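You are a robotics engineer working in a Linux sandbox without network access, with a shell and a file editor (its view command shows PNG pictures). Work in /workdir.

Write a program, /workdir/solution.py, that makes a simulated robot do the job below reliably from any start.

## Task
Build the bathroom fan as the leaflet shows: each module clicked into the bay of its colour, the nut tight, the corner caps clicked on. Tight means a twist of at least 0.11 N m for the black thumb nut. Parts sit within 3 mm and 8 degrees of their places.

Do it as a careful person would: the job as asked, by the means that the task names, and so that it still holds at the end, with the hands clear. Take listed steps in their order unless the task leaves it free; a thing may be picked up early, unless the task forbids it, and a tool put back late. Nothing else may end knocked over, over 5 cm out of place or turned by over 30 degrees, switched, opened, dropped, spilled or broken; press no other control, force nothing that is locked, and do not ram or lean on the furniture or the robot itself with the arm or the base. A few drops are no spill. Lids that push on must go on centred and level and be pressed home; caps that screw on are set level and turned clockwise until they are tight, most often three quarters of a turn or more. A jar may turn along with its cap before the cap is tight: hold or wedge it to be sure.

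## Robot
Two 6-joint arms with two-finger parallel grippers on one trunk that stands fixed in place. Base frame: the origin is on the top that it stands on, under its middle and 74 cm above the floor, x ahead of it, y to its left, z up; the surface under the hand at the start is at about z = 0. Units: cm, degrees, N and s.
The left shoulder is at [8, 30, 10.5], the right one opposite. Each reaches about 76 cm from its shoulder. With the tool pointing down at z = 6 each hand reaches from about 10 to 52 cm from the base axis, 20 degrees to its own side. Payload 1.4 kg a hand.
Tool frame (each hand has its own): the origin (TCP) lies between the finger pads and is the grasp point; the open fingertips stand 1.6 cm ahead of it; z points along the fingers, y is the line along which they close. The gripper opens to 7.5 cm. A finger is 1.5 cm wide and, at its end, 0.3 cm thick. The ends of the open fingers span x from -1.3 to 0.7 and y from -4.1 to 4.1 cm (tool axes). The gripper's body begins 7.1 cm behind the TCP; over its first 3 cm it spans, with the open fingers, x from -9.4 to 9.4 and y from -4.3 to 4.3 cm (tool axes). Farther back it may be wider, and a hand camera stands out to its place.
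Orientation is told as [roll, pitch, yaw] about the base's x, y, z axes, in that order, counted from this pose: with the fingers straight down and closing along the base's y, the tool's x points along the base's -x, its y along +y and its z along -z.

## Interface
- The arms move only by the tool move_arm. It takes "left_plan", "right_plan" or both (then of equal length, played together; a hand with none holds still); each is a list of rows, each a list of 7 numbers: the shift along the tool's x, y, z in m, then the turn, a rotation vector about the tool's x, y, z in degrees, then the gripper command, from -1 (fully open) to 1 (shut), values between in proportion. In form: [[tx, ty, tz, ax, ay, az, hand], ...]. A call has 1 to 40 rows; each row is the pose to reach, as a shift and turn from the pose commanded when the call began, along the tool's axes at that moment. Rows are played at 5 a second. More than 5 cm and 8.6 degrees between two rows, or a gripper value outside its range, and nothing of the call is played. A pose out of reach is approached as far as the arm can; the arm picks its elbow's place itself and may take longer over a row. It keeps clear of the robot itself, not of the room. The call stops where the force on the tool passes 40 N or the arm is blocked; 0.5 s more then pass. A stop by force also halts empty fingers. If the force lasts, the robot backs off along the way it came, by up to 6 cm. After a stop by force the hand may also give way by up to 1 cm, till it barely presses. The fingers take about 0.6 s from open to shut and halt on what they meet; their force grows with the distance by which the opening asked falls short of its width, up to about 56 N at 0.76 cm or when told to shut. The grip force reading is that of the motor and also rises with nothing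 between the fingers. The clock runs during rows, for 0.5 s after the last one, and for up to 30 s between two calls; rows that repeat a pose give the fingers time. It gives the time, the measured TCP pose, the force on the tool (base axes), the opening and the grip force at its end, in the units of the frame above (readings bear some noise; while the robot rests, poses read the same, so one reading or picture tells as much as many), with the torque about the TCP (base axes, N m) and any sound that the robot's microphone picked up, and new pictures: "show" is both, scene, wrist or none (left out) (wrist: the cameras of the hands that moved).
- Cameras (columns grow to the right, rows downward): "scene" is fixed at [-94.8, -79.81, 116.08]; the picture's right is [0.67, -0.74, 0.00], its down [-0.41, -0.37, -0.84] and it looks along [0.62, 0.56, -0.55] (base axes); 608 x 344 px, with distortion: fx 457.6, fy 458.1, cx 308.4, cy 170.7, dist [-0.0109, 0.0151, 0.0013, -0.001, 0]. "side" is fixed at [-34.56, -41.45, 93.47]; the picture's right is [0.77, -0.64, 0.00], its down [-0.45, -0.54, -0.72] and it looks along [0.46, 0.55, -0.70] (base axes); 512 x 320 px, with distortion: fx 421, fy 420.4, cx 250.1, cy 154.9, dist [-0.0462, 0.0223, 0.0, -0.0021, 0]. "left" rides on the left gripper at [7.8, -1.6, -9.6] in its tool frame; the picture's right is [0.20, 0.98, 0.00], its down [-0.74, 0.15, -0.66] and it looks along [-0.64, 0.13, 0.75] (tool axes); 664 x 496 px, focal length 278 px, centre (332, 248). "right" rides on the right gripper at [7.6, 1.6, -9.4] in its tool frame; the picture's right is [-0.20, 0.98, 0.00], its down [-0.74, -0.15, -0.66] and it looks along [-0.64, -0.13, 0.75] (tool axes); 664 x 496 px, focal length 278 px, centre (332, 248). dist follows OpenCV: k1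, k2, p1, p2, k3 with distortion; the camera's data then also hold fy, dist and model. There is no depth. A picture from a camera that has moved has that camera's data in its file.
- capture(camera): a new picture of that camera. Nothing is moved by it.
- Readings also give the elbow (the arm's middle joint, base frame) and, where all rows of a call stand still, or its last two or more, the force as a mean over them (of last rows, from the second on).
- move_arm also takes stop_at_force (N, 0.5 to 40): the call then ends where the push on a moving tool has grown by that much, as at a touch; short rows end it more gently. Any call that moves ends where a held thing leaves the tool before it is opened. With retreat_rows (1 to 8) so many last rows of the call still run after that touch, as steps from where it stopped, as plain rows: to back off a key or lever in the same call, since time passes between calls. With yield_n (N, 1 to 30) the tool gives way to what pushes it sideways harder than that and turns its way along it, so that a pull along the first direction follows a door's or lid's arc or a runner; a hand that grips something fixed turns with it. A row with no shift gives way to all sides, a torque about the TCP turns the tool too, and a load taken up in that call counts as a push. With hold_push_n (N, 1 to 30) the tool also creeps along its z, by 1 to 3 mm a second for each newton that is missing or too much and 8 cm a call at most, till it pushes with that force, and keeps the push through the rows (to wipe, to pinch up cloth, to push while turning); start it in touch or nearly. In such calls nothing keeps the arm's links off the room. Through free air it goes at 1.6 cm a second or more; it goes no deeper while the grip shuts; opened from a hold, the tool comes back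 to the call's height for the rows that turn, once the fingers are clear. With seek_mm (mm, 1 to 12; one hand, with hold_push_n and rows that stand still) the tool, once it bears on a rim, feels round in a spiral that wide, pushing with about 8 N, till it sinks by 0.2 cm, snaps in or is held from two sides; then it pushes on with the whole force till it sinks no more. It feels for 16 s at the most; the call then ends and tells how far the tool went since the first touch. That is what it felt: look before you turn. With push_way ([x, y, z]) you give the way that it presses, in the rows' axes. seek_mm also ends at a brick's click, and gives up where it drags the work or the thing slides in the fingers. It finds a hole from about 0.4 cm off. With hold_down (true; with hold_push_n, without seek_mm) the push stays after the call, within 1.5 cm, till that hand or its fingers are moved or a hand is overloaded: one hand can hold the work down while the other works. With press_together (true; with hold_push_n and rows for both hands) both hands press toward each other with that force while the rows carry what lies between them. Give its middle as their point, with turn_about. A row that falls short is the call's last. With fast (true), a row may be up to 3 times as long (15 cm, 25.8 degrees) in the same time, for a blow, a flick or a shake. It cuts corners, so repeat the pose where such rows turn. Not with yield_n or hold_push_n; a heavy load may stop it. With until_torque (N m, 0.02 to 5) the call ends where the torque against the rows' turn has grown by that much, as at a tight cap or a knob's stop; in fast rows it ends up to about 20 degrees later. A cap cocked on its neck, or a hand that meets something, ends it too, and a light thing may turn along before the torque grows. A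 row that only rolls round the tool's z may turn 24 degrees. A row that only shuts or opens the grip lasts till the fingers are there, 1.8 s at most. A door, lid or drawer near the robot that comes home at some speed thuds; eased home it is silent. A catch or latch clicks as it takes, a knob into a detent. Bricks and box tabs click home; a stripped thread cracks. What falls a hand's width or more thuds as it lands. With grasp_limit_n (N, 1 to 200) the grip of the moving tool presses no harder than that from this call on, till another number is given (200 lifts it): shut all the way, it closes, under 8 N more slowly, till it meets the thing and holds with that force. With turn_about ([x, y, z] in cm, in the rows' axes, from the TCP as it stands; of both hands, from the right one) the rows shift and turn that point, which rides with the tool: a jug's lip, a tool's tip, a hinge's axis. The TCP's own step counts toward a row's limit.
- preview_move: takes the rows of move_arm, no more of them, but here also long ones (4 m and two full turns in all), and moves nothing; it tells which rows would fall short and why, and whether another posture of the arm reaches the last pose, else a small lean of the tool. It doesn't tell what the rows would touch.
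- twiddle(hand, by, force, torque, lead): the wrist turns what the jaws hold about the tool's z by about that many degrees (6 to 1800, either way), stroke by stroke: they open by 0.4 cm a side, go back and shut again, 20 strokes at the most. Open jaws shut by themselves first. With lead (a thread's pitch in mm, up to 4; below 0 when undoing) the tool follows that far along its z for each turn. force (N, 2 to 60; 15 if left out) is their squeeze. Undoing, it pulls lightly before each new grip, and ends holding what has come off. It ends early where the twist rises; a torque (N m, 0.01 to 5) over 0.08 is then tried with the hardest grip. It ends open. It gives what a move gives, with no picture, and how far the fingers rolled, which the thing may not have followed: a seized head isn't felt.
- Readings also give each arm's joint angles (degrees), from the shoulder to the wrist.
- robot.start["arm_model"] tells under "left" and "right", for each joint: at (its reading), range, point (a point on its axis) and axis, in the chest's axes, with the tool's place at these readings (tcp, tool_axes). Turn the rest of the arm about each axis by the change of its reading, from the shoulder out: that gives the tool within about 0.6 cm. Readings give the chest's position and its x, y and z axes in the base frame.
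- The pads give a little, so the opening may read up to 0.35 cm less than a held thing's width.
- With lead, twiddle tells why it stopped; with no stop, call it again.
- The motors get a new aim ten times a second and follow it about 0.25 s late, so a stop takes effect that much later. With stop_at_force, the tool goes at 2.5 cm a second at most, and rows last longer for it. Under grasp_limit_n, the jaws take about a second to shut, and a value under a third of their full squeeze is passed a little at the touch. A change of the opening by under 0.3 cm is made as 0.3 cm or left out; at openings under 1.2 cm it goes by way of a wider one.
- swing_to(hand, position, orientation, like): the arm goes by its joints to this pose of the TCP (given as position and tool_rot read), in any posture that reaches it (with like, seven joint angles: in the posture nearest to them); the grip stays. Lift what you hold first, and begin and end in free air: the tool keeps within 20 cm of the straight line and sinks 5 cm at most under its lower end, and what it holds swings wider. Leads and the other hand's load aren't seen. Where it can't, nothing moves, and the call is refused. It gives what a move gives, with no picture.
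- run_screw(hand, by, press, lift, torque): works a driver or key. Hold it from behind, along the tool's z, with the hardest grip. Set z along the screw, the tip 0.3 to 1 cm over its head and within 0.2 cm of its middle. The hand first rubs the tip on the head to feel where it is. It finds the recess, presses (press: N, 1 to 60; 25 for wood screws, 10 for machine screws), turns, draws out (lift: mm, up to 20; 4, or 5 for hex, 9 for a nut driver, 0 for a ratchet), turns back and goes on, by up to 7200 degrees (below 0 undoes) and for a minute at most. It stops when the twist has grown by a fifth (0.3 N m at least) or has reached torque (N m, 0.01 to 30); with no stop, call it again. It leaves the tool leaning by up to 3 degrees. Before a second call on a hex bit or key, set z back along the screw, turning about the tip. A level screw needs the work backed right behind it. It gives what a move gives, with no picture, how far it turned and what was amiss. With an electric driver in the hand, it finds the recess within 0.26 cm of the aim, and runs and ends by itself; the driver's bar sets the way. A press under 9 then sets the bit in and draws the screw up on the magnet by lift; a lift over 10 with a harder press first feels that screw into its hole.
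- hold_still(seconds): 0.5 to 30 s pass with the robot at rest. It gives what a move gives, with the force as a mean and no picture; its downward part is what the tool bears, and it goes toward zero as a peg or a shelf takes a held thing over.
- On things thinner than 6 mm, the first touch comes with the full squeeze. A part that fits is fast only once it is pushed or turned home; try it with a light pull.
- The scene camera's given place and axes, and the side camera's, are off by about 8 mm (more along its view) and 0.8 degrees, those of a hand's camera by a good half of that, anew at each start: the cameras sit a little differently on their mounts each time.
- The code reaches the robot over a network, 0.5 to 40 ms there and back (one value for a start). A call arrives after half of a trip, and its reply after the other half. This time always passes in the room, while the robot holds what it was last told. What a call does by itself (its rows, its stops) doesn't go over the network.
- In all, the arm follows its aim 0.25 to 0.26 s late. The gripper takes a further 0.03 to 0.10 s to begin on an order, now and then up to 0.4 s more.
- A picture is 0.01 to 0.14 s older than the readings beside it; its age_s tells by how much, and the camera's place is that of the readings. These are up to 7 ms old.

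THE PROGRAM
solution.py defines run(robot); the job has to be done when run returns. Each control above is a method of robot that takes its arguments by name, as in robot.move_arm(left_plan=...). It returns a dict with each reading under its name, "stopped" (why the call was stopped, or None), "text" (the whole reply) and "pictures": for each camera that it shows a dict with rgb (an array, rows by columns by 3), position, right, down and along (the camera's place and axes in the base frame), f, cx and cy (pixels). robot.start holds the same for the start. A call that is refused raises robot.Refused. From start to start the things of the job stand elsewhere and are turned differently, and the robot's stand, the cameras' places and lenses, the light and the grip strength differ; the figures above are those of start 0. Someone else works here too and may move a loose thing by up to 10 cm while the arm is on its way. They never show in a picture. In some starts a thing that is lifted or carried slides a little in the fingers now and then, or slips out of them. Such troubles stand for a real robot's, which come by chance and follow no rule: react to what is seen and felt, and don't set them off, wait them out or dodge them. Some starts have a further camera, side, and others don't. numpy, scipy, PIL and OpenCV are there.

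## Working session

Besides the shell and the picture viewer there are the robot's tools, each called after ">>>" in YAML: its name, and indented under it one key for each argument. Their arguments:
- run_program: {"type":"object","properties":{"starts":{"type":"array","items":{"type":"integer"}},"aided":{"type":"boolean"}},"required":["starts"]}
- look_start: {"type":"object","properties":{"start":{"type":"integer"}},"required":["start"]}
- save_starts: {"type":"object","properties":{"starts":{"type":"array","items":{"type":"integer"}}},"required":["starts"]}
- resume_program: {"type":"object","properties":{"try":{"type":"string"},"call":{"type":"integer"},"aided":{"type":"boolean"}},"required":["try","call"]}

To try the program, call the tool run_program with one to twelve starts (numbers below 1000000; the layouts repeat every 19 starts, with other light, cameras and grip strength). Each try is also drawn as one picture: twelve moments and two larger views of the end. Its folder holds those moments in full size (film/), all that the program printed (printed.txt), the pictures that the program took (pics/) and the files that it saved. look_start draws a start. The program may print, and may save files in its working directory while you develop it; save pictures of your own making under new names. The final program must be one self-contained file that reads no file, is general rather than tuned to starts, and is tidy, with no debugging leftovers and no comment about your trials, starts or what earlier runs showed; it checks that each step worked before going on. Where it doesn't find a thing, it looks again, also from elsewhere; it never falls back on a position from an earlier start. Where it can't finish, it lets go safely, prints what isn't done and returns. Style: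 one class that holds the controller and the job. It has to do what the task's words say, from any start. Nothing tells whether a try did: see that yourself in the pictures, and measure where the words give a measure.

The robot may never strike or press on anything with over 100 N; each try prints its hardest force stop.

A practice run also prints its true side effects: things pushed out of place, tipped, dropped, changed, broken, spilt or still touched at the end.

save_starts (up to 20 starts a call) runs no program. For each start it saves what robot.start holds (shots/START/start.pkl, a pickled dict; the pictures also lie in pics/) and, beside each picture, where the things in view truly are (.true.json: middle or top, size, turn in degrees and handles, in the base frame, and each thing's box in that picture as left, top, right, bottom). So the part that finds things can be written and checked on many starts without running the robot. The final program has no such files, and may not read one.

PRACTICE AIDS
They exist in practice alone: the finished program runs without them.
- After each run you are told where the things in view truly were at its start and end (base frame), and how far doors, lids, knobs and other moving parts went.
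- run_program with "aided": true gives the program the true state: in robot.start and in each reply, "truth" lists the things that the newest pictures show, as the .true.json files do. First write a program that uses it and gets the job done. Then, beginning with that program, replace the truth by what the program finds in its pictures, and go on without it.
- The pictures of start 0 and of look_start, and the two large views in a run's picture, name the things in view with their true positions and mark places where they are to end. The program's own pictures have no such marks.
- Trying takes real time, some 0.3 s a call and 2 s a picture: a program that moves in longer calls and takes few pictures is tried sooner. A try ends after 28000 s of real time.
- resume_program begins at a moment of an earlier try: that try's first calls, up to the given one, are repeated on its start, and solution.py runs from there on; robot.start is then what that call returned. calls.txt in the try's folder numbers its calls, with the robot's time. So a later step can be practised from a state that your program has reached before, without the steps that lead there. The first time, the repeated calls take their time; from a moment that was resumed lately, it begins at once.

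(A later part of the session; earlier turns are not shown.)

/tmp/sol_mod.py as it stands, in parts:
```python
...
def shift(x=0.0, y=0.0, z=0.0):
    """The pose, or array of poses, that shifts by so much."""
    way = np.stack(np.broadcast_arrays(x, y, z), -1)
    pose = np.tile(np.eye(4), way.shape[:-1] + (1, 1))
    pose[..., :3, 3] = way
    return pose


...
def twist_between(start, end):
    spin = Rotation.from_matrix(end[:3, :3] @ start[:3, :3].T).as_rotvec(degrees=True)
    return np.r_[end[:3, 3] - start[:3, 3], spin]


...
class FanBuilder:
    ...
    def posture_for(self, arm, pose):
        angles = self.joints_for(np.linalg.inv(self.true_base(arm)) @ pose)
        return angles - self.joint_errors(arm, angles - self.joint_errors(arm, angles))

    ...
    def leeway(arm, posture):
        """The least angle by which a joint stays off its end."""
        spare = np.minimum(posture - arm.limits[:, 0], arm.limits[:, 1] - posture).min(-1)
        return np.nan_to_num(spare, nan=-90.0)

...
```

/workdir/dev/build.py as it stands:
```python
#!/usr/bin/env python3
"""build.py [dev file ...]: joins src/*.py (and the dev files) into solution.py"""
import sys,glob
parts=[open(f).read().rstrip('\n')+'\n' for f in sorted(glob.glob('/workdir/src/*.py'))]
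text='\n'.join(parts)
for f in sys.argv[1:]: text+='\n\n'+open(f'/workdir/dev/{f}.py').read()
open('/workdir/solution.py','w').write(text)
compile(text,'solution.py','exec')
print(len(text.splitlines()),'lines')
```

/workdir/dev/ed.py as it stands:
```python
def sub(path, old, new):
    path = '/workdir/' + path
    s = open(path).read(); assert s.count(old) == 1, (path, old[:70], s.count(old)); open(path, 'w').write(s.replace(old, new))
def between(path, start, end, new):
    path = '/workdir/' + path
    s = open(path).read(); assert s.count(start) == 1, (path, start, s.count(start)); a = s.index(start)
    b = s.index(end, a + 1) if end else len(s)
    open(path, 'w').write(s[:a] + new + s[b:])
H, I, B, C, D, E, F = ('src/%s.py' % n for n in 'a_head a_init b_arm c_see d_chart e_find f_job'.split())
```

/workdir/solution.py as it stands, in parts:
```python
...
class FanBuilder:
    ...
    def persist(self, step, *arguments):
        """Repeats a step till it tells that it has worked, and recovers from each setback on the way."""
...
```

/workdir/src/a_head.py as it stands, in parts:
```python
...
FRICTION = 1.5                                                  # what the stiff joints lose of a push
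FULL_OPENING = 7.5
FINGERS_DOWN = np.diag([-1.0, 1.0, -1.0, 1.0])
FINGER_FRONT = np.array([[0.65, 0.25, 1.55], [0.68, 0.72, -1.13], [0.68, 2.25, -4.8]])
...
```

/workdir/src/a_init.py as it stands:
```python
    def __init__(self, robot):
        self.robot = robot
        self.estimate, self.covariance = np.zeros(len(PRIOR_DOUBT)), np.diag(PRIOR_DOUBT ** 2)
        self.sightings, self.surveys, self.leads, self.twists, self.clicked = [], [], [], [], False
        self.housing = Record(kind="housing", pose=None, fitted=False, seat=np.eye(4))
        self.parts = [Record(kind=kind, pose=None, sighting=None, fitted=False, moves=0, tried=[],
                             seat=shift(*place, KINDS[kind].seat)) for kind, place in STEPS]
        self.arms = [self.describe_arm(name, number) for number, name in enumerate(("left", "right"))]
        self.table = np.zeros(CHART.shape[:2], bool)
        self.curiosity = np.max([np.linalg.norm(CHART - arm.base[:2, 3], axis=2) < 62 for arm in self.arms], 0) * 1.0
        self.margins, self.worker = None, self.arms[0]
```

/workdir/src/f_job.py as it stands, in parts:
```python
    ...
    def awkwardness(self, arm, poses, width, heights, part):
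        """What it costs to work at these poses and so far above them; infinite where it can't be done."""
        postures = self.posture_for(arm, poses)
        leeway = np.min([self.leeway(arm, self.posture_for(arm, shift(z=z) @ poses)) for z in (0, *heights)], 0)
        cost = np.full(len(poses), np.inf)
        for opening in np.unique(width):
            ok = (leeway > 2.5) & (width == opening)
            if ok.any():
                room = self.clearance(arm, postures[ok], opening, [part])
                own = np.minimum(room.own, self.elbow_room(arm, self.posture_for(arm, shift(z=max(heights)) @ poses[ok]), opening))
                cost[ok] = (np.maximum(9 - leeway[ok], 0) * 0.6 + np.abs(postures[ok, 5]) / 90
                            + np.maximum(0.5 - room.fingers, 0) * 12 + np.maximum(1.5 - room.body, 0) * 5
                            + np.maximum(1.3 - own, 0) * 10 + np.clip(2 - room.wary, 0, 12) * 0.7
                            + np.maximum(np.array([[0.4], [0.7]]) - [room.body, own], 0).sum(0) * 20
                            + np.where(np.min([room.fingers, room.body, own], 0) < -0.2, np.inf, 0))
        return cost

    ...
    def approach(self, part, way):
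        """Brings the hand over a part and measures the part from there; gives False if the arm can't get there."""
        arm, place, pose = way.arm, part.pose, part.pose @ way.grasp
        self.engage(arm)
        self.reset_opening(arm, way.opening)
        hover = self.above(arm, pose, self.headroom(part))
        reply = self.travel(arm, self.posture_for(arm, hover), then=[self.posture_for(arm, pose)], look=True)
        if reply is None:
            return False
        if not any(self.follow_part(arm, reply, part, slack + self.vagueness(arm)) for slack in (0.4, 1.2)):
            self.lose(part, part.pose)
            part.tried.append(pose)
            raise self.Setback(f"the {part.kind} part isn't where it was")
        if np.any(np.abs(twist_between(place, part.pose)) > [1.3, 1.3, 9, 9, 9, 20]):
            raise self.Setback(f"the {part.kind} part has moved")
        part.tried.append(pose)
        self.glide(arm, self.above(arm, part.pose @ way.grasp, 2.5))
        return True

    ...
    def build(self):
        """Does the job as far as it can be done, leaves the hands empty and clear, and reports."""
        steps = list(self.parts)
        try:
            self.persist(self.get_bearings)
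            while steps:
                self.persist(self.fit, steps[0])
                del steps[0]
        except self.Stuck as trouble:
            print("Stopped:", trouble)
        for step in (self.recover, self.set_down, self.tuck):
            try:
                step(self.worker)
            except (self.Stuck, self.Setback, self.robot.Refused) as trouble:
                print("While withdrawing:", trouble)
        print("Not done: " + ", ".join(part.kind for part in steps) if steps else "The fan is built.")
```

```bash
cd /workdir; cat src/c_see.py
```

```text
    # ------------------------------------------------------------------ fitting shapes to pictures

    def view_of(self, arm, reply):
        """A hand camera's picture with the readings that go with it."""
        picture = reply["pictures"][arm.name]
        rgb = np.asarray(picture["rgb"], np.float32)
        return self.placed(Record(arm=arm, posture=arm.posture, width=arm.width, load=arm.load, f=picture["f"],
                                  centre=np.array([picture["cx"], picture["cy"]]) - 0.5, rgb=rgb, image=self.vivid(rgb)))

    @staticmethod
    def vivid(rgb):
        """The picture with its shadows lifted and its colours made stronger, so that faint edges show."""
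        lifted = 255 * (rgb / 255) ** 0.7
        return 2 * lifted - lifted.mean(2, keepdims=True)

    def placed(self, view):
        view.tool = self.tool(view.arm, view.posture)
        view.camera = view.tool @ self.true_mount(view.arm)
        return view

    def fixed_view(self, picture):
        """A picture of a fixed camera, freed of its distortion."""
        centre = np.array([picture["cx"], picture["cy"]]) - 0.5
        lens = np.array([[picture["f"], 0, centre[0]], [0, picture.get("fy", picture["f"]), centre[1]], [0, 0, 1]])
        rgb = cv2.undistort(np.asarray(picture["rgb"], np.float32), lens, np.array(picture.get("dist", [0.0] * 5)))
        return Record(arm=None, camera=self.stated_camera(picture), f=picture["f"], centre=centre, rgb=rgb)

    @staticmethod
    def pixels(view, points):
        inside = (points - view.camera[:3, 3]) @ view.camera[:3, :3]
        return view.f * inside[..., :2] / np.maximum(inside[..., 2:], 0.01) + view.centre

    @staticmethod
    def sample(image, pixels):
        flat = pixels.reshape(-1, 2).astype(np.float32)
        rows = np.resize(flat, (-(-len(flat) // 1000), 1000, 2))
        values = cv2.remap(image, rows, None, cv2.INTER_LINEAR, borderMode=cv2.BORDER_REPLICATE)
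        return values.reshape((-1,) + image.shape[2:])[:len(flat)].reshape(pixels.shape[:-1] + image.shape[2:])

    @staticmethod
    def in_frame(view, pixels, margin=3):
        return ((pixels > margin) & (pixels < np.array(view.rgb.shape[1::-1]) - 1 - margin)).all(-1)

    @staticmethod
    def drum_edges(eye, radius, top, rims, sign=0):
        """The edges of an upright cylinder; its far rim, near rim and foot, if given, have radii of their own."""
        facing, across = np.arctan2(eye[1], eye[0]), np.arccos(min(radius / np.hypot(*eye[:2]), 0.9))
        edges = [arc([0, 0, top], rims[0], 24, sign, facing + np.pi, np.pi - across),
                 arc([0, 0, top], rims[1], 12, 0, facing, across)]
        edges += [arc([0, 0, 0], foot, 14, sign, facing, 0.9 * across) for foot in rims[2:]]
        for side in (1, -1) if across > 0.7 else ():
            x, y = radius * np.cos(facing + side * across), radius * np.sin(facing + side * across)
            edges.append(line([x, y, top - 1.3], [x, y, top], 4, side * sign))
        return edges

    @staticmethod
    def box_edges(eye, centre, half, top, sign=0, chamfer=0.0):
        """The outline of a box; the sign doesn't hold for its top, which may shine."""
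        edges = []
        upper, lower = list(sides(centre, half, top)), list(sides(centre, half - chamfer, 0))
        facing = [(eye - start) @ outward > 0 for start, _, outward in upper]
        for k in range(4):
            start, end, _ = lower[k] if facing[k] else upper[k]
            edges.append(line(start, end, int(4 * np.linalg.norm(end - start)) + 2, sign * facing[k]))
            if facing[k] != facing[k - 1]:
                edges.append(line(lower[k][0], upper[k][0], 4, sign if facing[k - 1] else -sign, 0.25))
        return edges

    @staticmethod
    def past_drum(eye, points, radius, top):
        """Which points beside an upright cylinder the eye sees past it."""
        way = points + (eye - points) * np.linspace(0, 1, 12)[:, None, None] * (top - points[:, 2:]) / (eye[2] - points[:, 2:])
        return (np.hypot(way[..., 0], way[..., 1]) > radius).all(0)

    def motor_edges(self, eye):
        facing, across = np.arctan2(eye[1], eye[0]), np.arccos(min(2.06 / np.hypot(*eye[:2]), 0.9))
        edges = self.drum_edges(eye, 2.08, 3.55, (1.99, 2.02, 2.06))
        edges += [arc([0, 0, z], 2.07, 16, 0, facing, 0.85 * across) for z in COPPER_BAND]
        for side in (1, -1):
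            lug = np.vstack(self.box_edges(eye, np.array([side * LUG.middle, 0]), LUG.half, LUG.top, 1))
            edges.append(lug[self.past_drum(eye, lug[:, :3], 2.0, 3.6)])
        return edges

    @staticmethod
    def toppled_edges(eye):
        x, y, z, _ = np.linalg.solve(ON_ITS_SIDE, np.r_[eye, 1])
        facing, across = np.arctan2(y, x), np.arccos(min(2.06 / np.hypot(x, y), 0.9))
        edges = [arc([0, 0, level], 2.05, 14, 0, facing, 0.85 * across) for level in (0.03, *COPPER_BAND, 3.57)]
        edges += [arc([0, 0, end], 2.03, 14, 0, facing + np.pi, 1.4) for end, side in ((0, -1), (3.6, 1)) if side * (z - end) > 3]
        for side in (1, -1):
            for radius, angle, ends in ((2.07, across, (0, 3.6)), (0.3, np.pi / 2, (5.0, SHAFT_TOP))):
                start = radius * np.array([np.cos(facing + side * angle), np.sin(facing + side * angle)])
                edges.append(line([*start, ends[0]], [*start, ends[1]], 10))
        edges = np.vstack(edges)
        return np.c_[carried(ON_ITS_SIDE, edges[:, :3]), edges[:, 3:6] @ ON_ITS_SIDE[:3, :3].T, edges[:, 6]]

    def housing_edges(self, eye):
        edges = [line(start, end, 26, -1, 0.2) for start, end, _ in sides(0, 8, PLATE)]
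        fitted = [part.kind for part in self.parts if part.fitted]
        for name, centre in BAYS.items():
            half = np.array(KINDS[name].half)
            for (start, end, outward), (outer_start, outer_end, _) in zip(sides(centre, half + 0.035, BAY_WALL),
                                                                          sides(centre, half + 0.224, BAY_WALL)):
                towards = (eye - start) @ outward
                if towards < -0.5:
                    edges.append(line(outer_start, outer_end, 5, -1))
                if name not in fitted and towards > 0.5:
                    edges.append(line(start, end, 8, 1, 0.2))
                elif name not in fitted:
                    edges.append(line(start - [0, 0, 0.47], end - [0, 0, 0.47], 4, 1, 0.35))
        facing = np.arctan2(eye[1], eye[0])
        edges.append(arc([0, 0, PLATE], 4.6, 30, 1, facing, 1.4))
        if "motor" not in fitted:
            deep = np.vstack([arc([0, 0, 1.13], 4.6, 24, 1, facing + np.pi, 1.2)]
                             + [arc([0, 0, CUP_RIM], radius, 16, sign, middle, 1.25)
                                for radius, sign in ((2.44, -1), (2.11, 1)) for middle in (np.pi / 2, -np.pi / 2)])
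            at_rim = eye + (deep[:, :3] - eye) * (eye[2] - PLATE) / (eye[2] - deep[:, 2:3])
            edges.append(deep[np.hypot(at_rim[:, 0], at_rim[:, 1]) < 4.45])
        return edges

    @staticmethod
    def grille_edges(eye):
        edges = [line(start, end, 20, -1, 0.1) for start, end, outward in sides(0, 8, GRILLE_FACE)
                 if (eye - start) @ outward < 0]
        edges += [line(start, end, 10, 0, 0.1) for start, end, outward in sides(0, 8, GRILLE_FACE)
                  if (eye - start) @ outward >= 0]
        for half, sign in ((5.15, 1), (4.65, -1), (4.2, 1), (3.75, -1), (3.3, 1), (2.85, -1)):
            for start, end, outward in sides(0, half, GRILLE_FACE):
                if sign * (eye - start) @ outward > 0:
                    middle = (start + end) / 2
                    edges += [line(start, middle, 5, sign, 0.2), line(middle, end, 5, sign, 0.2)]
        return edges

    def edges(self, kind, eye):
        """Samples on the edges that a thing shows to an eye placed so in the thing's own frame."""
        if kind == "housing":
            return np.vstack(self.housing_edges(eye))
        if kind == "grille":
            return np.vstack(self.grille_edges(eye))
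        if kind == "motor":
            return np.vstack(self.motor_edges(eye))
        if kind == "toppled motor":
            return self.toppled_edges(eye)
        if kind == "impeller":
            near = np.arctan2(eye[1], eye[0])
            return np.vstack(self.drum_edges(eye, 1.62, 2.4, (1.6, 1.6))
                             + [arc([0, 0, 2.4], 0.465, 7, 1, near, 1.4), arc([0, 0, 2.4], 0.37, 7, 1, near + np.pi, 1.4)])
        if kind == "nut":
            return np.vstack(self.drum_edges(eye, 1.1, 1.4, (1.07, 1.065, 1.01), 1))
        if kind == "cap":
            return np.vstack(self.drum_edges(eye, 0.775, 1.4, (0.758, 0.773, 0.73)))
        half, top = np.array(KINDS[kind.split()[0]].half) - 0.025, MODULE["top"]
        edges = self.box_edges(eye, 0, half, top, int(kind == "black"), 0.03)
        if kind == "black in shadow":
            edges += [line(start, end, int(3 * np.linalg.norm(end - start)) + 1)
                      for start, end, outward in sides(0, half - 0.02, top) if (eye - start) @ outward > 0.12 * eye[2]]
        return np.vstack(edges)

    def turned_to_lugs(self, view, pose):
        """The motor's pose, turned so that its lugs lie where the view is darkest."""
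        yaws = np.arange(-90, 270, 2.0)
        face = np.stack(grid([2.2, 2.4], [-0.1, 0.1], [0.3, 0.7, 1.1]), 1)
        points = carried(turn("z", yaws), face).reshape(-1, 3)
        seen = self.past_drum(np.linalg.solve(pose, view.camera[:, 3])[:3], points, 2.1, 3.6)
        points = carried(pose, points)
        seen &= self.unhidden(view.camera[:3, 3], points, [hull_planes(carried(view.tool, corners))
                                                           for corners in self.hand_solids(view.width)])
        shade = np.log(self.sample(view.rgb, self.pixels(view, points)).max(1) + 8)
        darkness = np.where(seen, np.median(shade[seen]) - shade - 0.3, 0).reshape(2, len(yaws) // 2, -1).sum((0, 2))
        return pose @ turn("z", yaws[np.argmax(darkness)])

    @staticmethod
    def hand_solids(width):
        """The hand as convex bodies in the tool's frame."""
        (tip, knee, shoulder), back = FINGER_FRONT, FINGER_BACK
        pieces = [[tip, knee, back[0], back[1], back[0] + [0, 0.2, 0], back[1] + [0, 0.5, 0]],
                  [knee, shoulder, back[1], back[3], back[1] + [0, 0.5, 0], back[3] + [0, 2.2, 0],
                   [0.7, 2.5, -7.0], [-5.5, 2.5, -7.0]]]
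        solids = [np.stack(grid([-7.8, 0.9], [-4.9, 4.9], [-11.0, -6.1]), 1)]
        for piece, side in itertools.product(pieces, (1, -1)):
            corners = np.vstack([piece, np.multiply(piece, [1, 0, 1])])
            solids.append((corners + [0, width / 2, 0]) * [1, side, 1])
        return solids

    def screens(self, view, subject):
        """The planes of the convex bodies that may hide a thing in a view."""
        solids = [carried(view.tool, corners) for corners in self.hand_solids(view.width)]
        for thing in self.parts + [self.housing]:
            held = view.load is not None and view.load.part is thing
            pose = view.tool @ view.load.pose if held else thing.pose
            if pose is None or thing is subject or (view.load is not None and view.load.part is subject):
                continue
            if thing is self.housing and subject.fitted:
                continue
            if thing.fitted or held or thing is self.housing or thing.kind in ("motor", "grille"):
                solids += [carried(pose, block_corners(block)) for block in BLOCKS[thing.kind]]
        return [hull_planes(corners) for corners in solids]

    @staticmethod
    def unhidden(eye, points, screens, margin=0.06):
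        """Which points the eye sees past all the bodies."""
        seen, rays = np.ones(len(points), bool), points - eye
        for planes in screens:
            rate = rays @ planes[:, :3].T
            when = (margin - planes[:, :3] @ eye - planes[:, 3]) / np.where(np.abs(rate) < 1e-9, 1e-9, rate)
            enters = np.where(rate < 0, when, -np.inf).max(1)
            leaves = np.where(rate >= 0, when, np.inf).min(1)
            seen &= ~((enters < leaves) & (enters < 1) & (leaves > 0))
        return seen

    def visible_edges(self, view, thing, pose, screens):
        """The edge samples that the view shows, and their share of all."""
        edges = self.edges(thing.kind, np.linalg.solve(pose, view.camera[:, 3])[:3])
        if view.load is not None and view.load.part is thing:
            edges = np.vstack([edges, view.load.lettering])
        points = carried(pose, edges[:, :3])
        seen = self.in_frame(view, self.pixels(view, points)) & self.unhidden(view.camera[:3, 3], points, screens)
        return edges[seen], seen.mean()

    def projected(self, view, edges, pose):
        """The samples' places in the picture and their normals there."""
        pixels = self.pixels(view, carried(pose, edges[:, :3]))
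        along = self.pixels(view, carried(pose, edges[:, :3] + 0.01 * edges[:, 3:6])) - pixels
        along /= np.linalg.norm(along, axis=-1, keepdims=True) + 1e-12
        return pixels, along[..., ::-1] * [-1, 1]

    @staticmethod
    def pixel_slopes(view, edges, pose, normals):
        """How far each sample moves along its normal for a twist of the pose."""
        points = carried(pose, edges[:, :3])
        inside = (points - view.camera[:3, 3]) @ view.camera[:3, :3]
        slope = np.c_[normals, -(normals * inside[:, :2]).sum(1) / inside[:, 2]] * view.f / inside[:, 2:]
        slope = slope @ view.camera[:3, :3].T
        return np.c_[slope, np.radians(np.cross(points - pose[:3, 3], slope))]

    @staticmethod
    def edge_maps(image, slack):
        """The strength of edges within so many pixels: rising in 16 directions, then either way in 8."""
        smooth = cv2.GaussianBlur(image, (0, 0), 0.9)
        dx, dy = (cv2.Sobel(smooth, -1, k, 1 - k, ksize=1) for k in (1, 0))
        slopes = [dx * float(np.cos(angle)) + dy * float(np.sin(angle)) for angle in np.arange(8) * np.pi / 8]
        sizes = np.sqrt([cv2.transform(slope * slope, np.ones((1, 3))) for slope in slopes])
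        strength = np.maximum(sizes - np.roll(sizes, 4, 0), 0)
        strength /= strength + 20
        rising = np.array([cv2.transform(slope, np.ones((1, 3))) >= 0 for slope in slopes])
        disc = cv2.getStructuringElement(cv2.MORPH_ELLIPSE, (2 * slack + 1,) * 2)
        return np.array([cv2.blur(cv2.dilate(layer, disc), (slack | 1, slack | 1))
                         for layer in (*(strength * rising), *(strength * ~rising), *strength)])

    def best_match(self, view, edges, poses, slack):
        """The one of many poses at which the edges lie best on the picture's."""
        pixels, normals = self.projected(view, edges, poses)
        pixels = np.clip(pixels.round().astype(int), 0, np.array(view.rgb.shape[1::-1]) - 1)
        low, high = np.maximum(pixels.min((0, 1)) - 4, 0), pixels.max((0, 1)) + 5
        maps = self.edge_maps(view.image[low[1]:high[1], low[0]:high[0]], slack)
        way = np.round(np.arctan2(normals[..., 1], normals[..., 0]) * 8 / np.pi).astype(int) + 8 * (edges[:, 6] < 0)
        layer = np.where(edges[:, 6] == 0, 16 + way % 8, way % 16)
        return poses[np.argmax(maps[layer, pixels[..., 1] - low[1], pixels[..., 0] - low[0]].mean(1))]

    def search(self, view, edges, pose, doubt):
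        """Looks for the edges, from coarse to fine, in all directions in which the pose is in doubt."""
        edges = edges[::1 + len(edges) // 120]
        slopes, root = self.pixel_slopes(view, edges, pose, self.projected(view, edges, pose)[1]), np.linalg.cholesky(doubt)
        _, sizes, axes = np.linalg.svd(slopes @ root / len(edges) ** 0.5, full_matrices=False)
        reach = 2.8 * sizes
        while reach.max() > 1.6:
            step = next(step for step in 1.2 ** np.arange(1, 40) if np.prod(2 * (reach / step).round() + 1) < 6000)
            counts = (reach / step).round()
            offsets = np.stack(grid(*[np.arange(-count, count + 1) for count in counts]), 1) * step / (sizes + 1e-9)
            twists = offsets[np.linalg.norm(offsets, axis=1) < 4.2] @ axes @ root.T
            poses = shift(*(pose[:3, 3] + twists[:, :3]).T)
            poses[:, :3, :3] = Rotation.from_rotvec(twists[:, 3:], degrees=True).as_matrix() @ pose[:3, :3]
            pose, reach = self.best_match(view, edges, poses, int(0.75 * step)), np.minimum(reach, 1.1 * step)
        return pose

    def edge_offsets(self, view, pixels, normals, signs, reach):
        """How far along its normal each sample finds an edge, and that edge's contrast."""
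        steps = np.arange(-reach - 1.25, reach + 1.3, 0.5)
        spots = pixels[:, None] + normals[:, None] * steps[:, None]
        along = (normals[:, ::-1] * [1, -1])[:, None]
        profile = sum(self.sample(view.image, spots + k * along) for k in (-1, -0.33, 0.33, 1)) / 4
        change, steps = profile[:, 3:] - profile[:, :-3], (steps[3:] + steps[:-3]) / 2
        contrast = np.linalg.norm(change, axis=2) * (change.sum(2) * signs[:, None] >= 0)
        before, here, after = contrast[:, :-2], contrast[:, 1:-1], contrast[:, 2:]
        peaks = here * (here >= before) * (here > after)
        pick = np.arange(len(pixels)), np.argmax(peaks * np.exp(-0.5 * (steps[1:-1] / reach) ** 2), 1)
        bend = np.minimum(before[pick] - 2 * here[pick] + after[pick], -1e-6)
        return steps[1:-1][pick[1]] + 0.25 * np.clip((before[pick] - after[pick]) / bend, -2, 2), peaks[pick]

    def refine(self, view, edges, pose, expected, doubt, reaches, swell=0.025):
        """Fits a pose to the picture's edges.

        "doubt" is the covariance of its twist from the expected one; the outline may look larger or smaller by "swell".
        """
        prior, radial = block_diag(np.linalg.inv(doubt), 1), edges[:, :3] - edges[:, :3].mean(0)
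        radial *= swell / np.linalg.norm(radial, axis=1).mean()
        for reach in reaches:
            pixels, normals = self.projected(view, edges, pose)
            offsets, contrast = self.edge_offsets(view, pixels, normals, edges[:, 6], reach)
            jacobian, step = self.pixel_slopes(view, edges, pose, normals), np.zeros(7)
            jacobian = np.c_[jacobian, (jacobian[:, :3] @ pose[:3, :3] * radial).sum(1)]
            for scale in (reach, reach / 2, reach / 3):
                weight = np.clip((contrast - 5) / 25, 0, 1) / (1 + ((offsets - jacobian @ step) / scale) ** 2) ** 2
                known = 4 * (jacobian.T * weight) @ jacobian + prior
                step = np.linalg.solve(known, 4 * jacobian.T @ (weight * offsets) + prior[:, :6] @ twist_between(pose, expected))
            pose = twisted(pose, step[:6])
        agree = (np.abs(offsets - jacobian @ step) < 0.8) & (contrast > 9)
        return Record(pose=pose, information=np.linalg.inv(np.linalg.inv(known)[:6, :6]) - prior[:6, :6],
                      quality=agree.mean(), count=agree.sum(), view=view)

    def match(self, view, thing, expected, doubt):
        """The best fit of a thing's shape near its expected pose; None if too little of it is in view."""
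        screens, pose = self.screens(view, thing), expected
        for reaches in (None, (3, 2), (1.5, 1.5)):
            edges, share = self.visible_edges(view, thing, pose, screens)
            if len(edges) < 14:
                return None
            if reaches is None:
                pose = self.search(view, edges, pose, doubt)
            else:
                fit = self.refine(view, edges, pose, expected, doubt, reaches)
                pose, fit.share, fit.kind = fit.pose, share, thing.kind
        return fit

    # ------------------------------------------------------------------ calibration

    def sensitivity(self, view, point):
        """How a point seen in a view moves with the unknowns of its arm, and its doubt from the joints' play."""
        joints = self.jacobian(view.arm, view.posture, point)
        slide, axes = np.eye(6, 3), view.tool[:3, :3]
        full = np.zeros((6, len(self.estimate)))
        full[:, view.arm.unknowns] = np.hstack([
            slide, hinge_twists(np.eye(3)[:2], view.arm.base[:3, 3], point), joints,
            joints[:, 1:4] * self.levers(view.posture), slide @ axes, hinge_twists(axes.T, view.camera[:3, 3], point)])
        return full, (joints * JOINT_PLAY ** 2) @ joints.T + np.diag([0.02] * 3 + [0.05] * 3) ** 2

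    def mark(self):
        """What the housing's place is judged by: the housing itself, or the grille once that covers it."""
        return next((part for part in self.parts if part.kind == "grille" and part.fitted), self.housing)

    def doubt_about_mark(self, view):
        """The covariance of the twist by which a view shows the mark off its believed pose."""
        slope, play = self.sensitivity(view, self.mark().pose[:3, 3])
        slope[[0, 1, 5], [0, 1, 2]] = -1
        return slope @ self.covariance @ slope.T + play

    def calibrate(self, fit=None, thing=None):
        """Adds a sighting, fits the housing's place and the arms' errors to all sightings, and places the parts anew."""
        if fit is not None:
            noise = np.linalg.inv(fit.information + np.diag([1e-2] * 3 + [1e-3] * 3))
            thing.sighting = Record(view=Record(arm=fit.view.arm, posture=fit.view.posture), kind=thing.kind,
                                    seat=thing.seat if thing is self.mark() else None,
                                    relative=np.linalg.solve(fit.view.camera, fit.pose), noise=noise)
            self.sightings.append(thing.sighting)
        prior = np.diag(PRIOR_DOUBT ** -2)
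        for _ in range(3 if len(self.sightings) < 8 else 1):
            information, pull = prior.copy(), -prior @ np.r_[0, 0, 0, self.estimate[3:]]
            for arm in self.arms:
                mount = slice(arm.unknowns.stop - 6, arm.unknowns.stop)
                for found, weight in arm.fingers:
                    information[mount, mount] += weight / len(arm.fingers) ** 0.5
                    pull[mount] += weight @ (found - self.estimate[mount]) / len(arm.fingers) ** 0.5
                at_home = self.placed(Record(arm=arm, posture=arm.home))
                slope = self.sensitivity(at_home, at_home.tool[:3, 3])[0][:3]
                slope[:, mount] = 0
                information += slope.T @ slope / HOME_DOUBT ** 2
                pull += slope.T @ (self.chain(arm.base, arm.home)[-1] - at_home.tool)[:3, 3] / HOME_DOUBT ** 2
            for sighting in self.sightings:
                pose = self.placed(sighting.view).camera @ sighting.relative
                slope, play = self.sensitivity(sighting.view, pose[:3, 3])
                if sighting.seat is not None:
                    slope[[0, 1, 5], [0, 1, 2]] = -1
                    error, rows = twist_between(pose, self.housing.pose @ sighting.seat), list(range(6))
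                else:
                    error = twist_between(pose, shift(z=-pose[2, 3]) @ upright(pose))
                    rows = [2, 3, 4] if sighting.kind == "grille" else [2]
                weight = np.linalg.inv((sighting.noise + play)[np.ix_(rows, rows)])
                if sighting is not self.sightings[-1]:
                    weight /= 1 + error[rows] @ weight @ error[rows] / (4 * len(rows))
                information += slope[rows].T @ weight @ slope[rows]
                pull += slope[rows].T @ weight @ error[rows]
            self.covariance = np.linalg.inv(information)
            self.estimate = self.estimate + self.covariance @ pull
            if self.housing.pose is not None:
                self.housing.pose = shift(*self.estimate[:2]) @ turn("z", self.estimate[2])
        for part in self.parts:
            if part.fitted:
                part.pose = self.housing.pose @ part.seat
            elif part.sighting:
                part.pose = upright(self.placed(part.sighting.view).camera @ part.sighting.relative)

    def measure_fingers(self, view):
        """Finds how the camera sits on the hand from the outline of the wide open fingers."""
        if len(view.arm.fingers) > 2:
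            return
        edges = []
        for side in (1, -1):
            front, back = ((points + [0, FULL_OPENING / 2, 0]) * [1, side, 1] for points in (FINGER_FRONT, FINGER_BACK))
            edges += [line(front[0], front[1], 14, -side, 0.1), line(front[1], front[2], 14, -side, 0.1),
                      line(back[0], front[0] - [0, 0.25 * side, 0], 4, -side, 0.25), line(back[1], back[0], 8, -side)]
        edges = np.vstack(edges)
        arm = view.arm
        in_tool = Record(**{**vars(view), "camera": arm.mount})
        at_camera, doubt = shift(*arm.mount[:3, 3]), np.diag(ARM_DOUBT[14:] ** 2)
        edges[:, :3] -= arm.mount[:3, 3]
        fit = self.refine(in_tool, edges, self.search(in_tool, edges, at_camera, 2 * doubt), at_camera, doubt, (3, 2, 1.5), 0)
        if fit.quality > 0.6:
            weight = np.linalg.inv(np.linalg.inv(fit.information + 1e-3 * np.eye(6)) + np.diag([.03] * 3 + [.3] * 3) ** 2)
            arm.fingers.append((-twist_between(at_camera, fit.pose), weight))
            self.calibrate()
            self.placed(view)

    def begin_anew(self, pose):
        """Takes the housing to be at that pose, and forgets all that was learned while it was believed elsewhere."""
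        self.housing.pose = shift(*pose[:2, 3]) @ turn("z", heading(pose))
        self.estimate[:3] = *pose[:2, 3], heading(pose)
        if self.sightings:
            self.sightings, self.leads = [], []
            self.surveys = [survey for survey in self.surveys if survey.arm is None or survey.posture is survey.arm.home]
            for arm in self.arms:
                arm.known, arm.sights = False, 0
            for part in self.parts:
                if part.pose is not None and not part.fitted:
                    self.lose(part, part.pose)

    def sight_housing(self, view):
        """Looks for the housing where it is expected, else all over the view; learns from it and tells whether it is seen."""
        mark, fit, doubt = self.mark(), None, None
        if self.sightings:
            doubt = self.doubt_about_mark(view)
            fit = self.match(view, mark, mark.pose, 2 * doubt)
        if (fit is None or fit.quality < 0.45) and mark is self.housing:
            fits = (self.match(view, mark, pose, SPOT_DOUBT) for score, pose in self.spot_bays(view) if score > 1.3)
            fit = next((fit for fit in fits if fit and fit.quality > 0.65 and fit.count > 130), None)
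            if fit and (doubt is None or np.any(twist_between(mark.pose, fit.pose) ** 2 > 16 * np.diag(doubt) + 1)):
                self.begin_anew(fit.pose)
        if fit is None or fit.quality <= 0.65 or fit.count <= 60:
            return False
        self.calibrate(fit, mark)
        view.arm.sights += 1
        return True
```

```bash
cd /workdir; cat src/d_chart.py; cat dev/job.py dev/main.py | head -150
```

```text
    # ------------------------------------------------------------------ charting the table

    def overhead(self, view, layers, height, step=1):
        """A picture, or layers made from it, as it falls on the map at that height; zero outside of it."""
        size = step * CELL
        to_world = np.array([[0, size, MAP_CORNER[0]], [size, 0, MAP_CORNER[1]], [0, 0, height], [0, 0, 1]])
        lens = np.array([[view.f, 0, view.centre[0]], [0, view.f, view.centre[1]], [0, 0, 1]])
        mapping = lens @ np.linalg.inv(view.camera)[:3] @ to_world
        rows, columns = np.indices([count // step for count in MAP_SHAPE], np.float32)
        x, y, depth = np.float32(mapping[:, 0, None, None] * columns + mapping[:, 1, None, None] * rows
                                 + mapping[:, 2, None, None])
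        x[depth < 1] = -1e4
        return cv2.remap(layers, x / np.maximum(depth, 1), y / np.maximum(depth, 1), cv2.INTER_LINEAR)

    def on_chart(self, layer, points):
        return self.sample(np.float32(layer), (points[..., :2] - MAP_CORNER)[..., ::-1])

    def past_known(self, view):
        """Which pixels of a view don't show the hand, its load, an arm's base plate or the housing."""
        clear, solids = np.ones(view.rgb.shape[:2], np.uint8), []
        if view.arm:
            solids += [carried(view.tool, corners) for corners in self.hand_solids(view.width)]
            solids += [block_corners((*self.true_base(arm)[:2, 3], *BASE_PLATE)) for arm in self.arms]
        if view.arm and view.load:
            solids += [carried(view.tool @ view.load.pose, block_corners(block)) for block in BLOCKS[view.load.part.kind]]
        if view.arm and self.housing.pose is not None:
            solids.append(carried(self.housing.pose, block_corners(BLOCKS["housing"][0])))
        for corners in solids:
            outline = np.clip(self.pixels(view, corners), -1e4, 1e4).astype(np.int32)
            cv2.fillConvexPoly(clear, cv2.convexHull(outline), 0)
        return cv2.erode(clear, disc(5)) > 0

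    def find_table(self, view):
        """Notes in a view which pixels show bare table: smooth patches of its tint, not of the wall's paler one."""
        view.tints = cv2.transform(np.log(cv2.GaussianBlur(view.rgb, (0, 0), 1.0) + 6), TINTS)
        view.clear = self.past_known(view)
        slopes = np.dstack([cv2.Sobel(view.tints, -1, k, 1 - k, scale=1 / 8) * np.float32([1, 2, 3]) for k in (0, 1)])
        rows, columns = np.indices(view.clear.shape)
        rays = np.dstack([columns - view.centre[0], rows - view.centre[1], 0 * rows + view.f]) @ view.camera[:3, :3].T
        rays /= np.linalg.norm(rays, axis=2, keepdims=True)
        ground = view.camera[:3, 3] - rays * view.camera[2, 3] / np.minimum(rays[..., 2:], -0.35)
        smooth = view.clear & (np.linalg.norm(slopes, axis=2) < 0.045) & (rays[..., 2] < -0.35)
        known = self.on_chart(self.table, ground) > 0.9 if view.arm else np.linalg.norm(ground - [16, 0, 0], axis=2) < 24
        known &= smooth & (np.abs(view.tints[..., 1] - 0.19) < 0.11)
        tint = np.median(view.tints[known], 0) if known.sum() > 500 else None
        if view.arm:
            if known.sum() > 15000 or view.arm.table_tint is None:
                view.arm.table_tint = tint
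            tint = view.arm.table_tint
        view.table, view.table_tint = np.zeros(smooth.shape, np.float32), tint
        if tint is not None:
            bright, green, warm = np.moveaxis(view.tints - tint, 2, 0)
            alike = (smooth & (bright > -1.3) & (green + 0.25 * np.maximum(bright, 0) > -0.06) & (green < 0.2)
                     & (view.tints[..., 1] > 0.04) & (np.abs(warm) < 0.04 + np.maximum(green, 0)))
            _, patches = cv2.connectedComponents(cv2.morphologyEx(np.uint8(alike), cv2.MORPH_OPEN, disc(2)), connectivity=4)
            sizes, overlaps, greens, pallors = (np.bincount(patches.ravel(), layer.ravel())
                                                for layer in (alike, known, view.tints[..., 1], -green - 0.17 * bright))
            joined = (overlaps > np.clip(0.25 * sizes, 60, 2500)) & ((pallors < 0.025 * sizes) | (overlaps == overlaps[1:].max(initial=0)))
            green_enough = (sizes > view.f) & (greens > max(tint[1] - 0.025, 0.12) * sizes) & (pallors < 0.015 * sizes)
            view.table = np.float32((joined | green_enough)[patches] & (patches > 0))

    def chart(self, view=None):
        """Adds a view, and works out how far it is from each place to what may stand above each level."""
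        if view is not None:
            self.find_table(view)
            self.surveys.append(Record(**{**vars(view), "rgb": None, "image": None, "tints": None, "spent": True}))
        blocked = np.ones((len(LEVELS),) + CHART.shape[:2], np.uint8)
        for survey in self.surveys:
            blur = self.vagueness(self.placed(survey).arm) if survey.arm else 0.015 * survey.camera[2, 3] + 1
            for k, level in enumerate(LEVELS):
                if level < survey.camera[2, 3] - 4:
                    blocked[k:] &= 1 - cv2.erode(np.uint8(self.overhead(survey, survey.table, level, 4) > 0.7), disc(blur))
        self.table = blocked[0] == 0
        blocked &= self.block_distance(self.obstacles(), np.dstack([CHART, 0 * self.table])) > 1.5
        for arm in self.arms:
            blocked[2:] &= np.linalg.norm(CHART - arm.base[:2, 3], axis=2) > 15
        self.margins = []
        for layer, least in zip(blocked, (0, 1.5, 3.5, 3.5)):
            layer = cv2.morphologyEx(layer, cv2.MORPH_OPEN, disc(least))
            outside, inside = (cv2.distanceTransform(mask, cv2.DIST_L2, 5) for mask in (1 - layer, layer))
            self.margins.append(np.where(layer, 0.5 - inside, outside - 0.5))

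    def unexplored_distance(self, points):
        """How far points are from the unexplored parts, taken as sheer walls and as slopes like the leaflet's."""
        beside = [self.on_chart(margin, points) for margin in self.margins]
        height = points[..., 2]
        sheer = np.min([np.where((aside > 0) & (height > top), np.hypot(aside, height - top), np.maximum(aside, height - top))
                        for aside, top in zip(beside[1:], LEVELS[2:] + (np.inf,))], 0)
        return sheer, np.max([sheer, height - TALLEST, (height + 1.4 * beside[2]) / 1.72], 0)
def main(b, spy):
    b.build()
    print('DONE t=%.0f' % spy.clock if all(p.fitted for p in b.parts) else 'STUCK')
def run(robot):
    import contextlib, sys
    spy = Spy(robot)
    with open('dev.txt', 'w') as f, contextlib.redirect_stdout(f):
        try:
            b = Aided(spy)
            main(b, spy)
        except Exception:
            traceback.print_exc(file=sys.stdout)
    spy.save()
    b.dump()
    print(''.join(open('dev.txt').readlines()[-1:])[-200:])
```

```bash
cd /workdir; rm -rf src_039 src_040; cp -r src src_048; cd dev; python3 - <<'EOF'
from ed import *
sub(F,'''        leeway = np.min([self.leeway(arm, self.posture_for(arm, shift(z=z) @ poses)) for z in (0, *heights)], 0)
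        cost = np.full(len(poses), np.inf)
''','''        leeway = np.min([self.leeway(arm, self.posture_for(arm, shift(z=z) @ poses)) for z in (0, *heights)], 0)
        cost, stretch = np.full(len(poses), np.inf), np.maximum(LEAST_BEND - postures[:, 2], 0)
''')
sub(F,'''np.maximum(9 - leeway[ok], 0) * 0.6 + np.abs(postures[ok, 5]) / 90
''','''np.maximum(9 - leeway[ok], 0) * 0.6 + stretch[ok] * 0.35 + np.abs(postures[ok, 5]) / 90
''')
sub(H,'''FULL_OPENING = 7.5
''','''LEAST_BEND = 38.0                                               # with a straighter elbow, the hand is hard to place
FULL_OPENING = 7.5
''')
sub(F,'''        if np.any(np.abs(twist_between(place, part.pose)) > [1.3, 1.3, 9, 9, 9, 20]):
''','''        part.looks += 1
        if np.any(np.abs(twist_between(place, part.pose)) > [1.3, 1.3, 9, 9, 9, 15 + 5 * part.looks ** 2]):
''')
sub(I,'''moves=0, tried=[],''','''moves=0, looks=0, tried=[],''')
sub(F,'''        except self.Stuck as trouble:
            print("Stopped:", trouble)
        for step in (self.recover, self.set_down, self.tuck):
            try:
                step(self.worker)
            except (self.Stuck, self.Setback, self.robot.Refused) as trouble:
''','''        except Exception as trouble:
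            print("Stopped:", trouble)
        for step in (self.recover, self.set_down, self.tuck):
            try:
                step(self.worker)
            except Exception as trouble:
''')
EOF
grep -n "def build\|Stopped" -A6 aid.py | head -40; cat aid.py | head -60
```

```text
class Aided(FanBuilder):
    def view_of(self, arm, reply):
        view = super().view_of(arm, reply)
        view.n = self.robot.n
        view.truth = reply.get('truth')
        jpg = cv2.imencode('.png', view.rgb.astype(np.uint8))[1]
        self.kept = getattr(self, 'kept', []) + [Record(**{**vars(view), 'image': None, 'rgb': None, 'png': jpg, 'load': view.load and Record(**vars(view.load)), 'survey': False})]
        return view

    def take_in(self, view):
        self.kept[-1].survey = True
        print('#%d survey %s' % (view.n, view.arm.name), view.posture.round(), 'cam', view.camera[:3, 3].round(), 'miss', [p.kind for p in self.parts if p.pose is None])
        super().take_in(view)

    def match(self, view, thing, expected, doubt):
        fit = super().match(view, thing, expected, doubt)
        if fit:
            tw = twist_between(expected, fit.pose)
            print('#%d %s q%.2f n%d off %s %s' % (view.n, thing.kind, fit.quality, fit.count, ' '.join('%.2f' % x for x in tw[:3]), ' '.join('%.1f' % x for x in tw[3:])))
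        else:
            print('#%d %s q0.00 not in view' % (view.n, thing.kind))
        return fit

    def place_part(self, part, fit):
        new = part.pose is None
        super().place_part(part, fit)
        t = self.robot.true(part.kind)
        if new and t and self.robot.housing0:
            h = self.robot.housing0
            p = shift(*h['centre'][:2]) @ turn('z', h['yaw']) @ np.linalg.inv(self.housing.pose) @ part.pose
            t = min(t, key=lambda t: np.linalg.norm(p[:2, 3] - t['centre'][:2]))
            fold = 360 / max(1, KINDS[part.kind].folds)
            print('   FOUND %s q%.2f err' % (part.kind, fit.quality), p[:2, 3] - t['centre'][:2], 'z %.2f' % p[2, 3], 'yaw err %.1f' % ((heading(p) - t['yaw'] + fold / 2) % fold - fold / 2) if fold > 40 else '')

    def push(self, arm, pose, force, rocks=6, **kw):
        self.last_push = super().push(arm, pose, force, rocks, **kw)
        if kw.get('stride') == 2.0:
            print('#%d twist 0' % self.robot.n, self.last_push[arm.name + '_ft_torque'][2])
        if force >= 9:
            print('#%d   bear (press) F%d c0.0 Fz %.0f' % (self.robot.n, force, self.last_push[arm.name + '_force'][2]), twist_between(pose, self.tool(arm)))
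        return self.last_push
    watch = False

    def bear(self, arm, goal, height, force, **motion):
        h = super().bear(arm, goal, height, force, **motion)
        t = self.robot.true(arm.load.part.kind)
        t = min(t, key=lambda t: np.linalg.norm(goal[:3, 3] - t['centre'])) if t else None
        here = twist_between(np.eye(4), np.linalg.solve(goal, self.tool(arm) @ arm.load.pose))
        print('#%d   bear %s h%.2f F%d c%.1f -> Fz %.0f at' % (self.robot.n, arm.load.part.kind, height, force, motion.get('circle', 0), self.last_push[arm.name + '_force'][2]), here[:3], t and ('true h %.1f' % (t['foot_top_z'][0] - KINDS[arm.load.part.kind.split()[-1]].seat), t['yaw'], t['tilt']))
        return h

    def approach(self, part, way):
        line = '#%d ===== pick %s %s cost %.1f tilt %.0f w %.1f t=%.0f' % (self.robot.n, part.kind, way.arm.name, way.cost, 180 - slant(way.grasp), way.opening, self.robot.clock)
        line += ' %s -> %s' % (part.pose[:2, 3], 'DRAG %s' % way.step if way.step is not None else 'ASIDE' if way.goal is None else way.goal[:3, 3])
        try:
            ok = True
            ok = super().approach(part, way)
        finally:
            print(line if ok else line.replace('===== pick', 'noway'))
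        return ok
```

```bash
cd /workdir/dev; python3 - <<'EOF'
from ed import *
sub(F,'15 + 5 * part.looks ** 2]','20 * part.looks]')
s=open('aid.py').read()
s=s.replace('''    def take_in(self, view):
''','''    def persist(self, *a):
        try:
            return super().persist(*a)
        except Exception:
            traceback.print_exc(file=__import__('sys').stdout)
            raise

    def take_in(self, view):
''',1)
open('aid.py','w').write(s)
EOF
cd ..; python3 dev/build.py; python3 - <<'EOF'
import ast,re
src=open('/workdir/solution.py').read()
t=ast.parse(src)
names=[]
for n in t.body:
    if isinstance(n,ast.Assign):
        for x in n.targets:
            names+= [y.id for y in ast.walk(x) if isinstance(y,ast.Name)]
    elif isinstance(n,(ast.FunctionDef,)): names.append(n.name)
    elif isinstance(n,ast.ClassDef): names+=[m.name for m in n.body if isinstance(m,(ast.FunctionDef,ast.ClassDef))]
    elif isinstance(n,(ast.Import,ast.ImportFrom)): names+=[a.asname or a.name for a in n.names]
for n in set(names):
    c=len(re.findall(r'\b'+n+r'\b',src))
    if c<2: print('unused',n)
# unused locals / args
for f in ast.walk(t):
    if isinstance(f,ast.FunctionDef):
        st={x.id for x in ast.walk(f) if isinstance(x,ast.Name) and isinstance(x.ctx,ast.Store)}|{a.arg for a in f.args.args}
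        ld={x.id for x in ast.walk(f) if isinstance(x,ast.Name) and isinstance(x.ctx,ast.Load)}
        u=st-ld-{'_','self'}
        if u: print(f.name,u)
# attributes stored but never loaded
st={x.attr for x in ast.walk(t) if isinstance(x,ast.Attribute) and isinstance(x.ctx,ast.Store)}|{k.arg for x in ast.walk(t) if isinstance(x,ast.Call) and getattr(x.func,'id','') in('Record','dict') for k in x.keywords if k.arg}
ld={x.attr for x in ast.walk(t) if isinstance(x,ast.Attribute) and isinstance(x.ctx,ast.Load)}
print(st-ld)
import collections
print(collections.Counter(len(l)//10*10 for l in src.splitlines() if len(l)>=120))
EOF
```

```text
1981 lines
unused __init__
{'position', 'orientation', 'like'}
Counter({120: 56, 130: 14, 140: 2})
```

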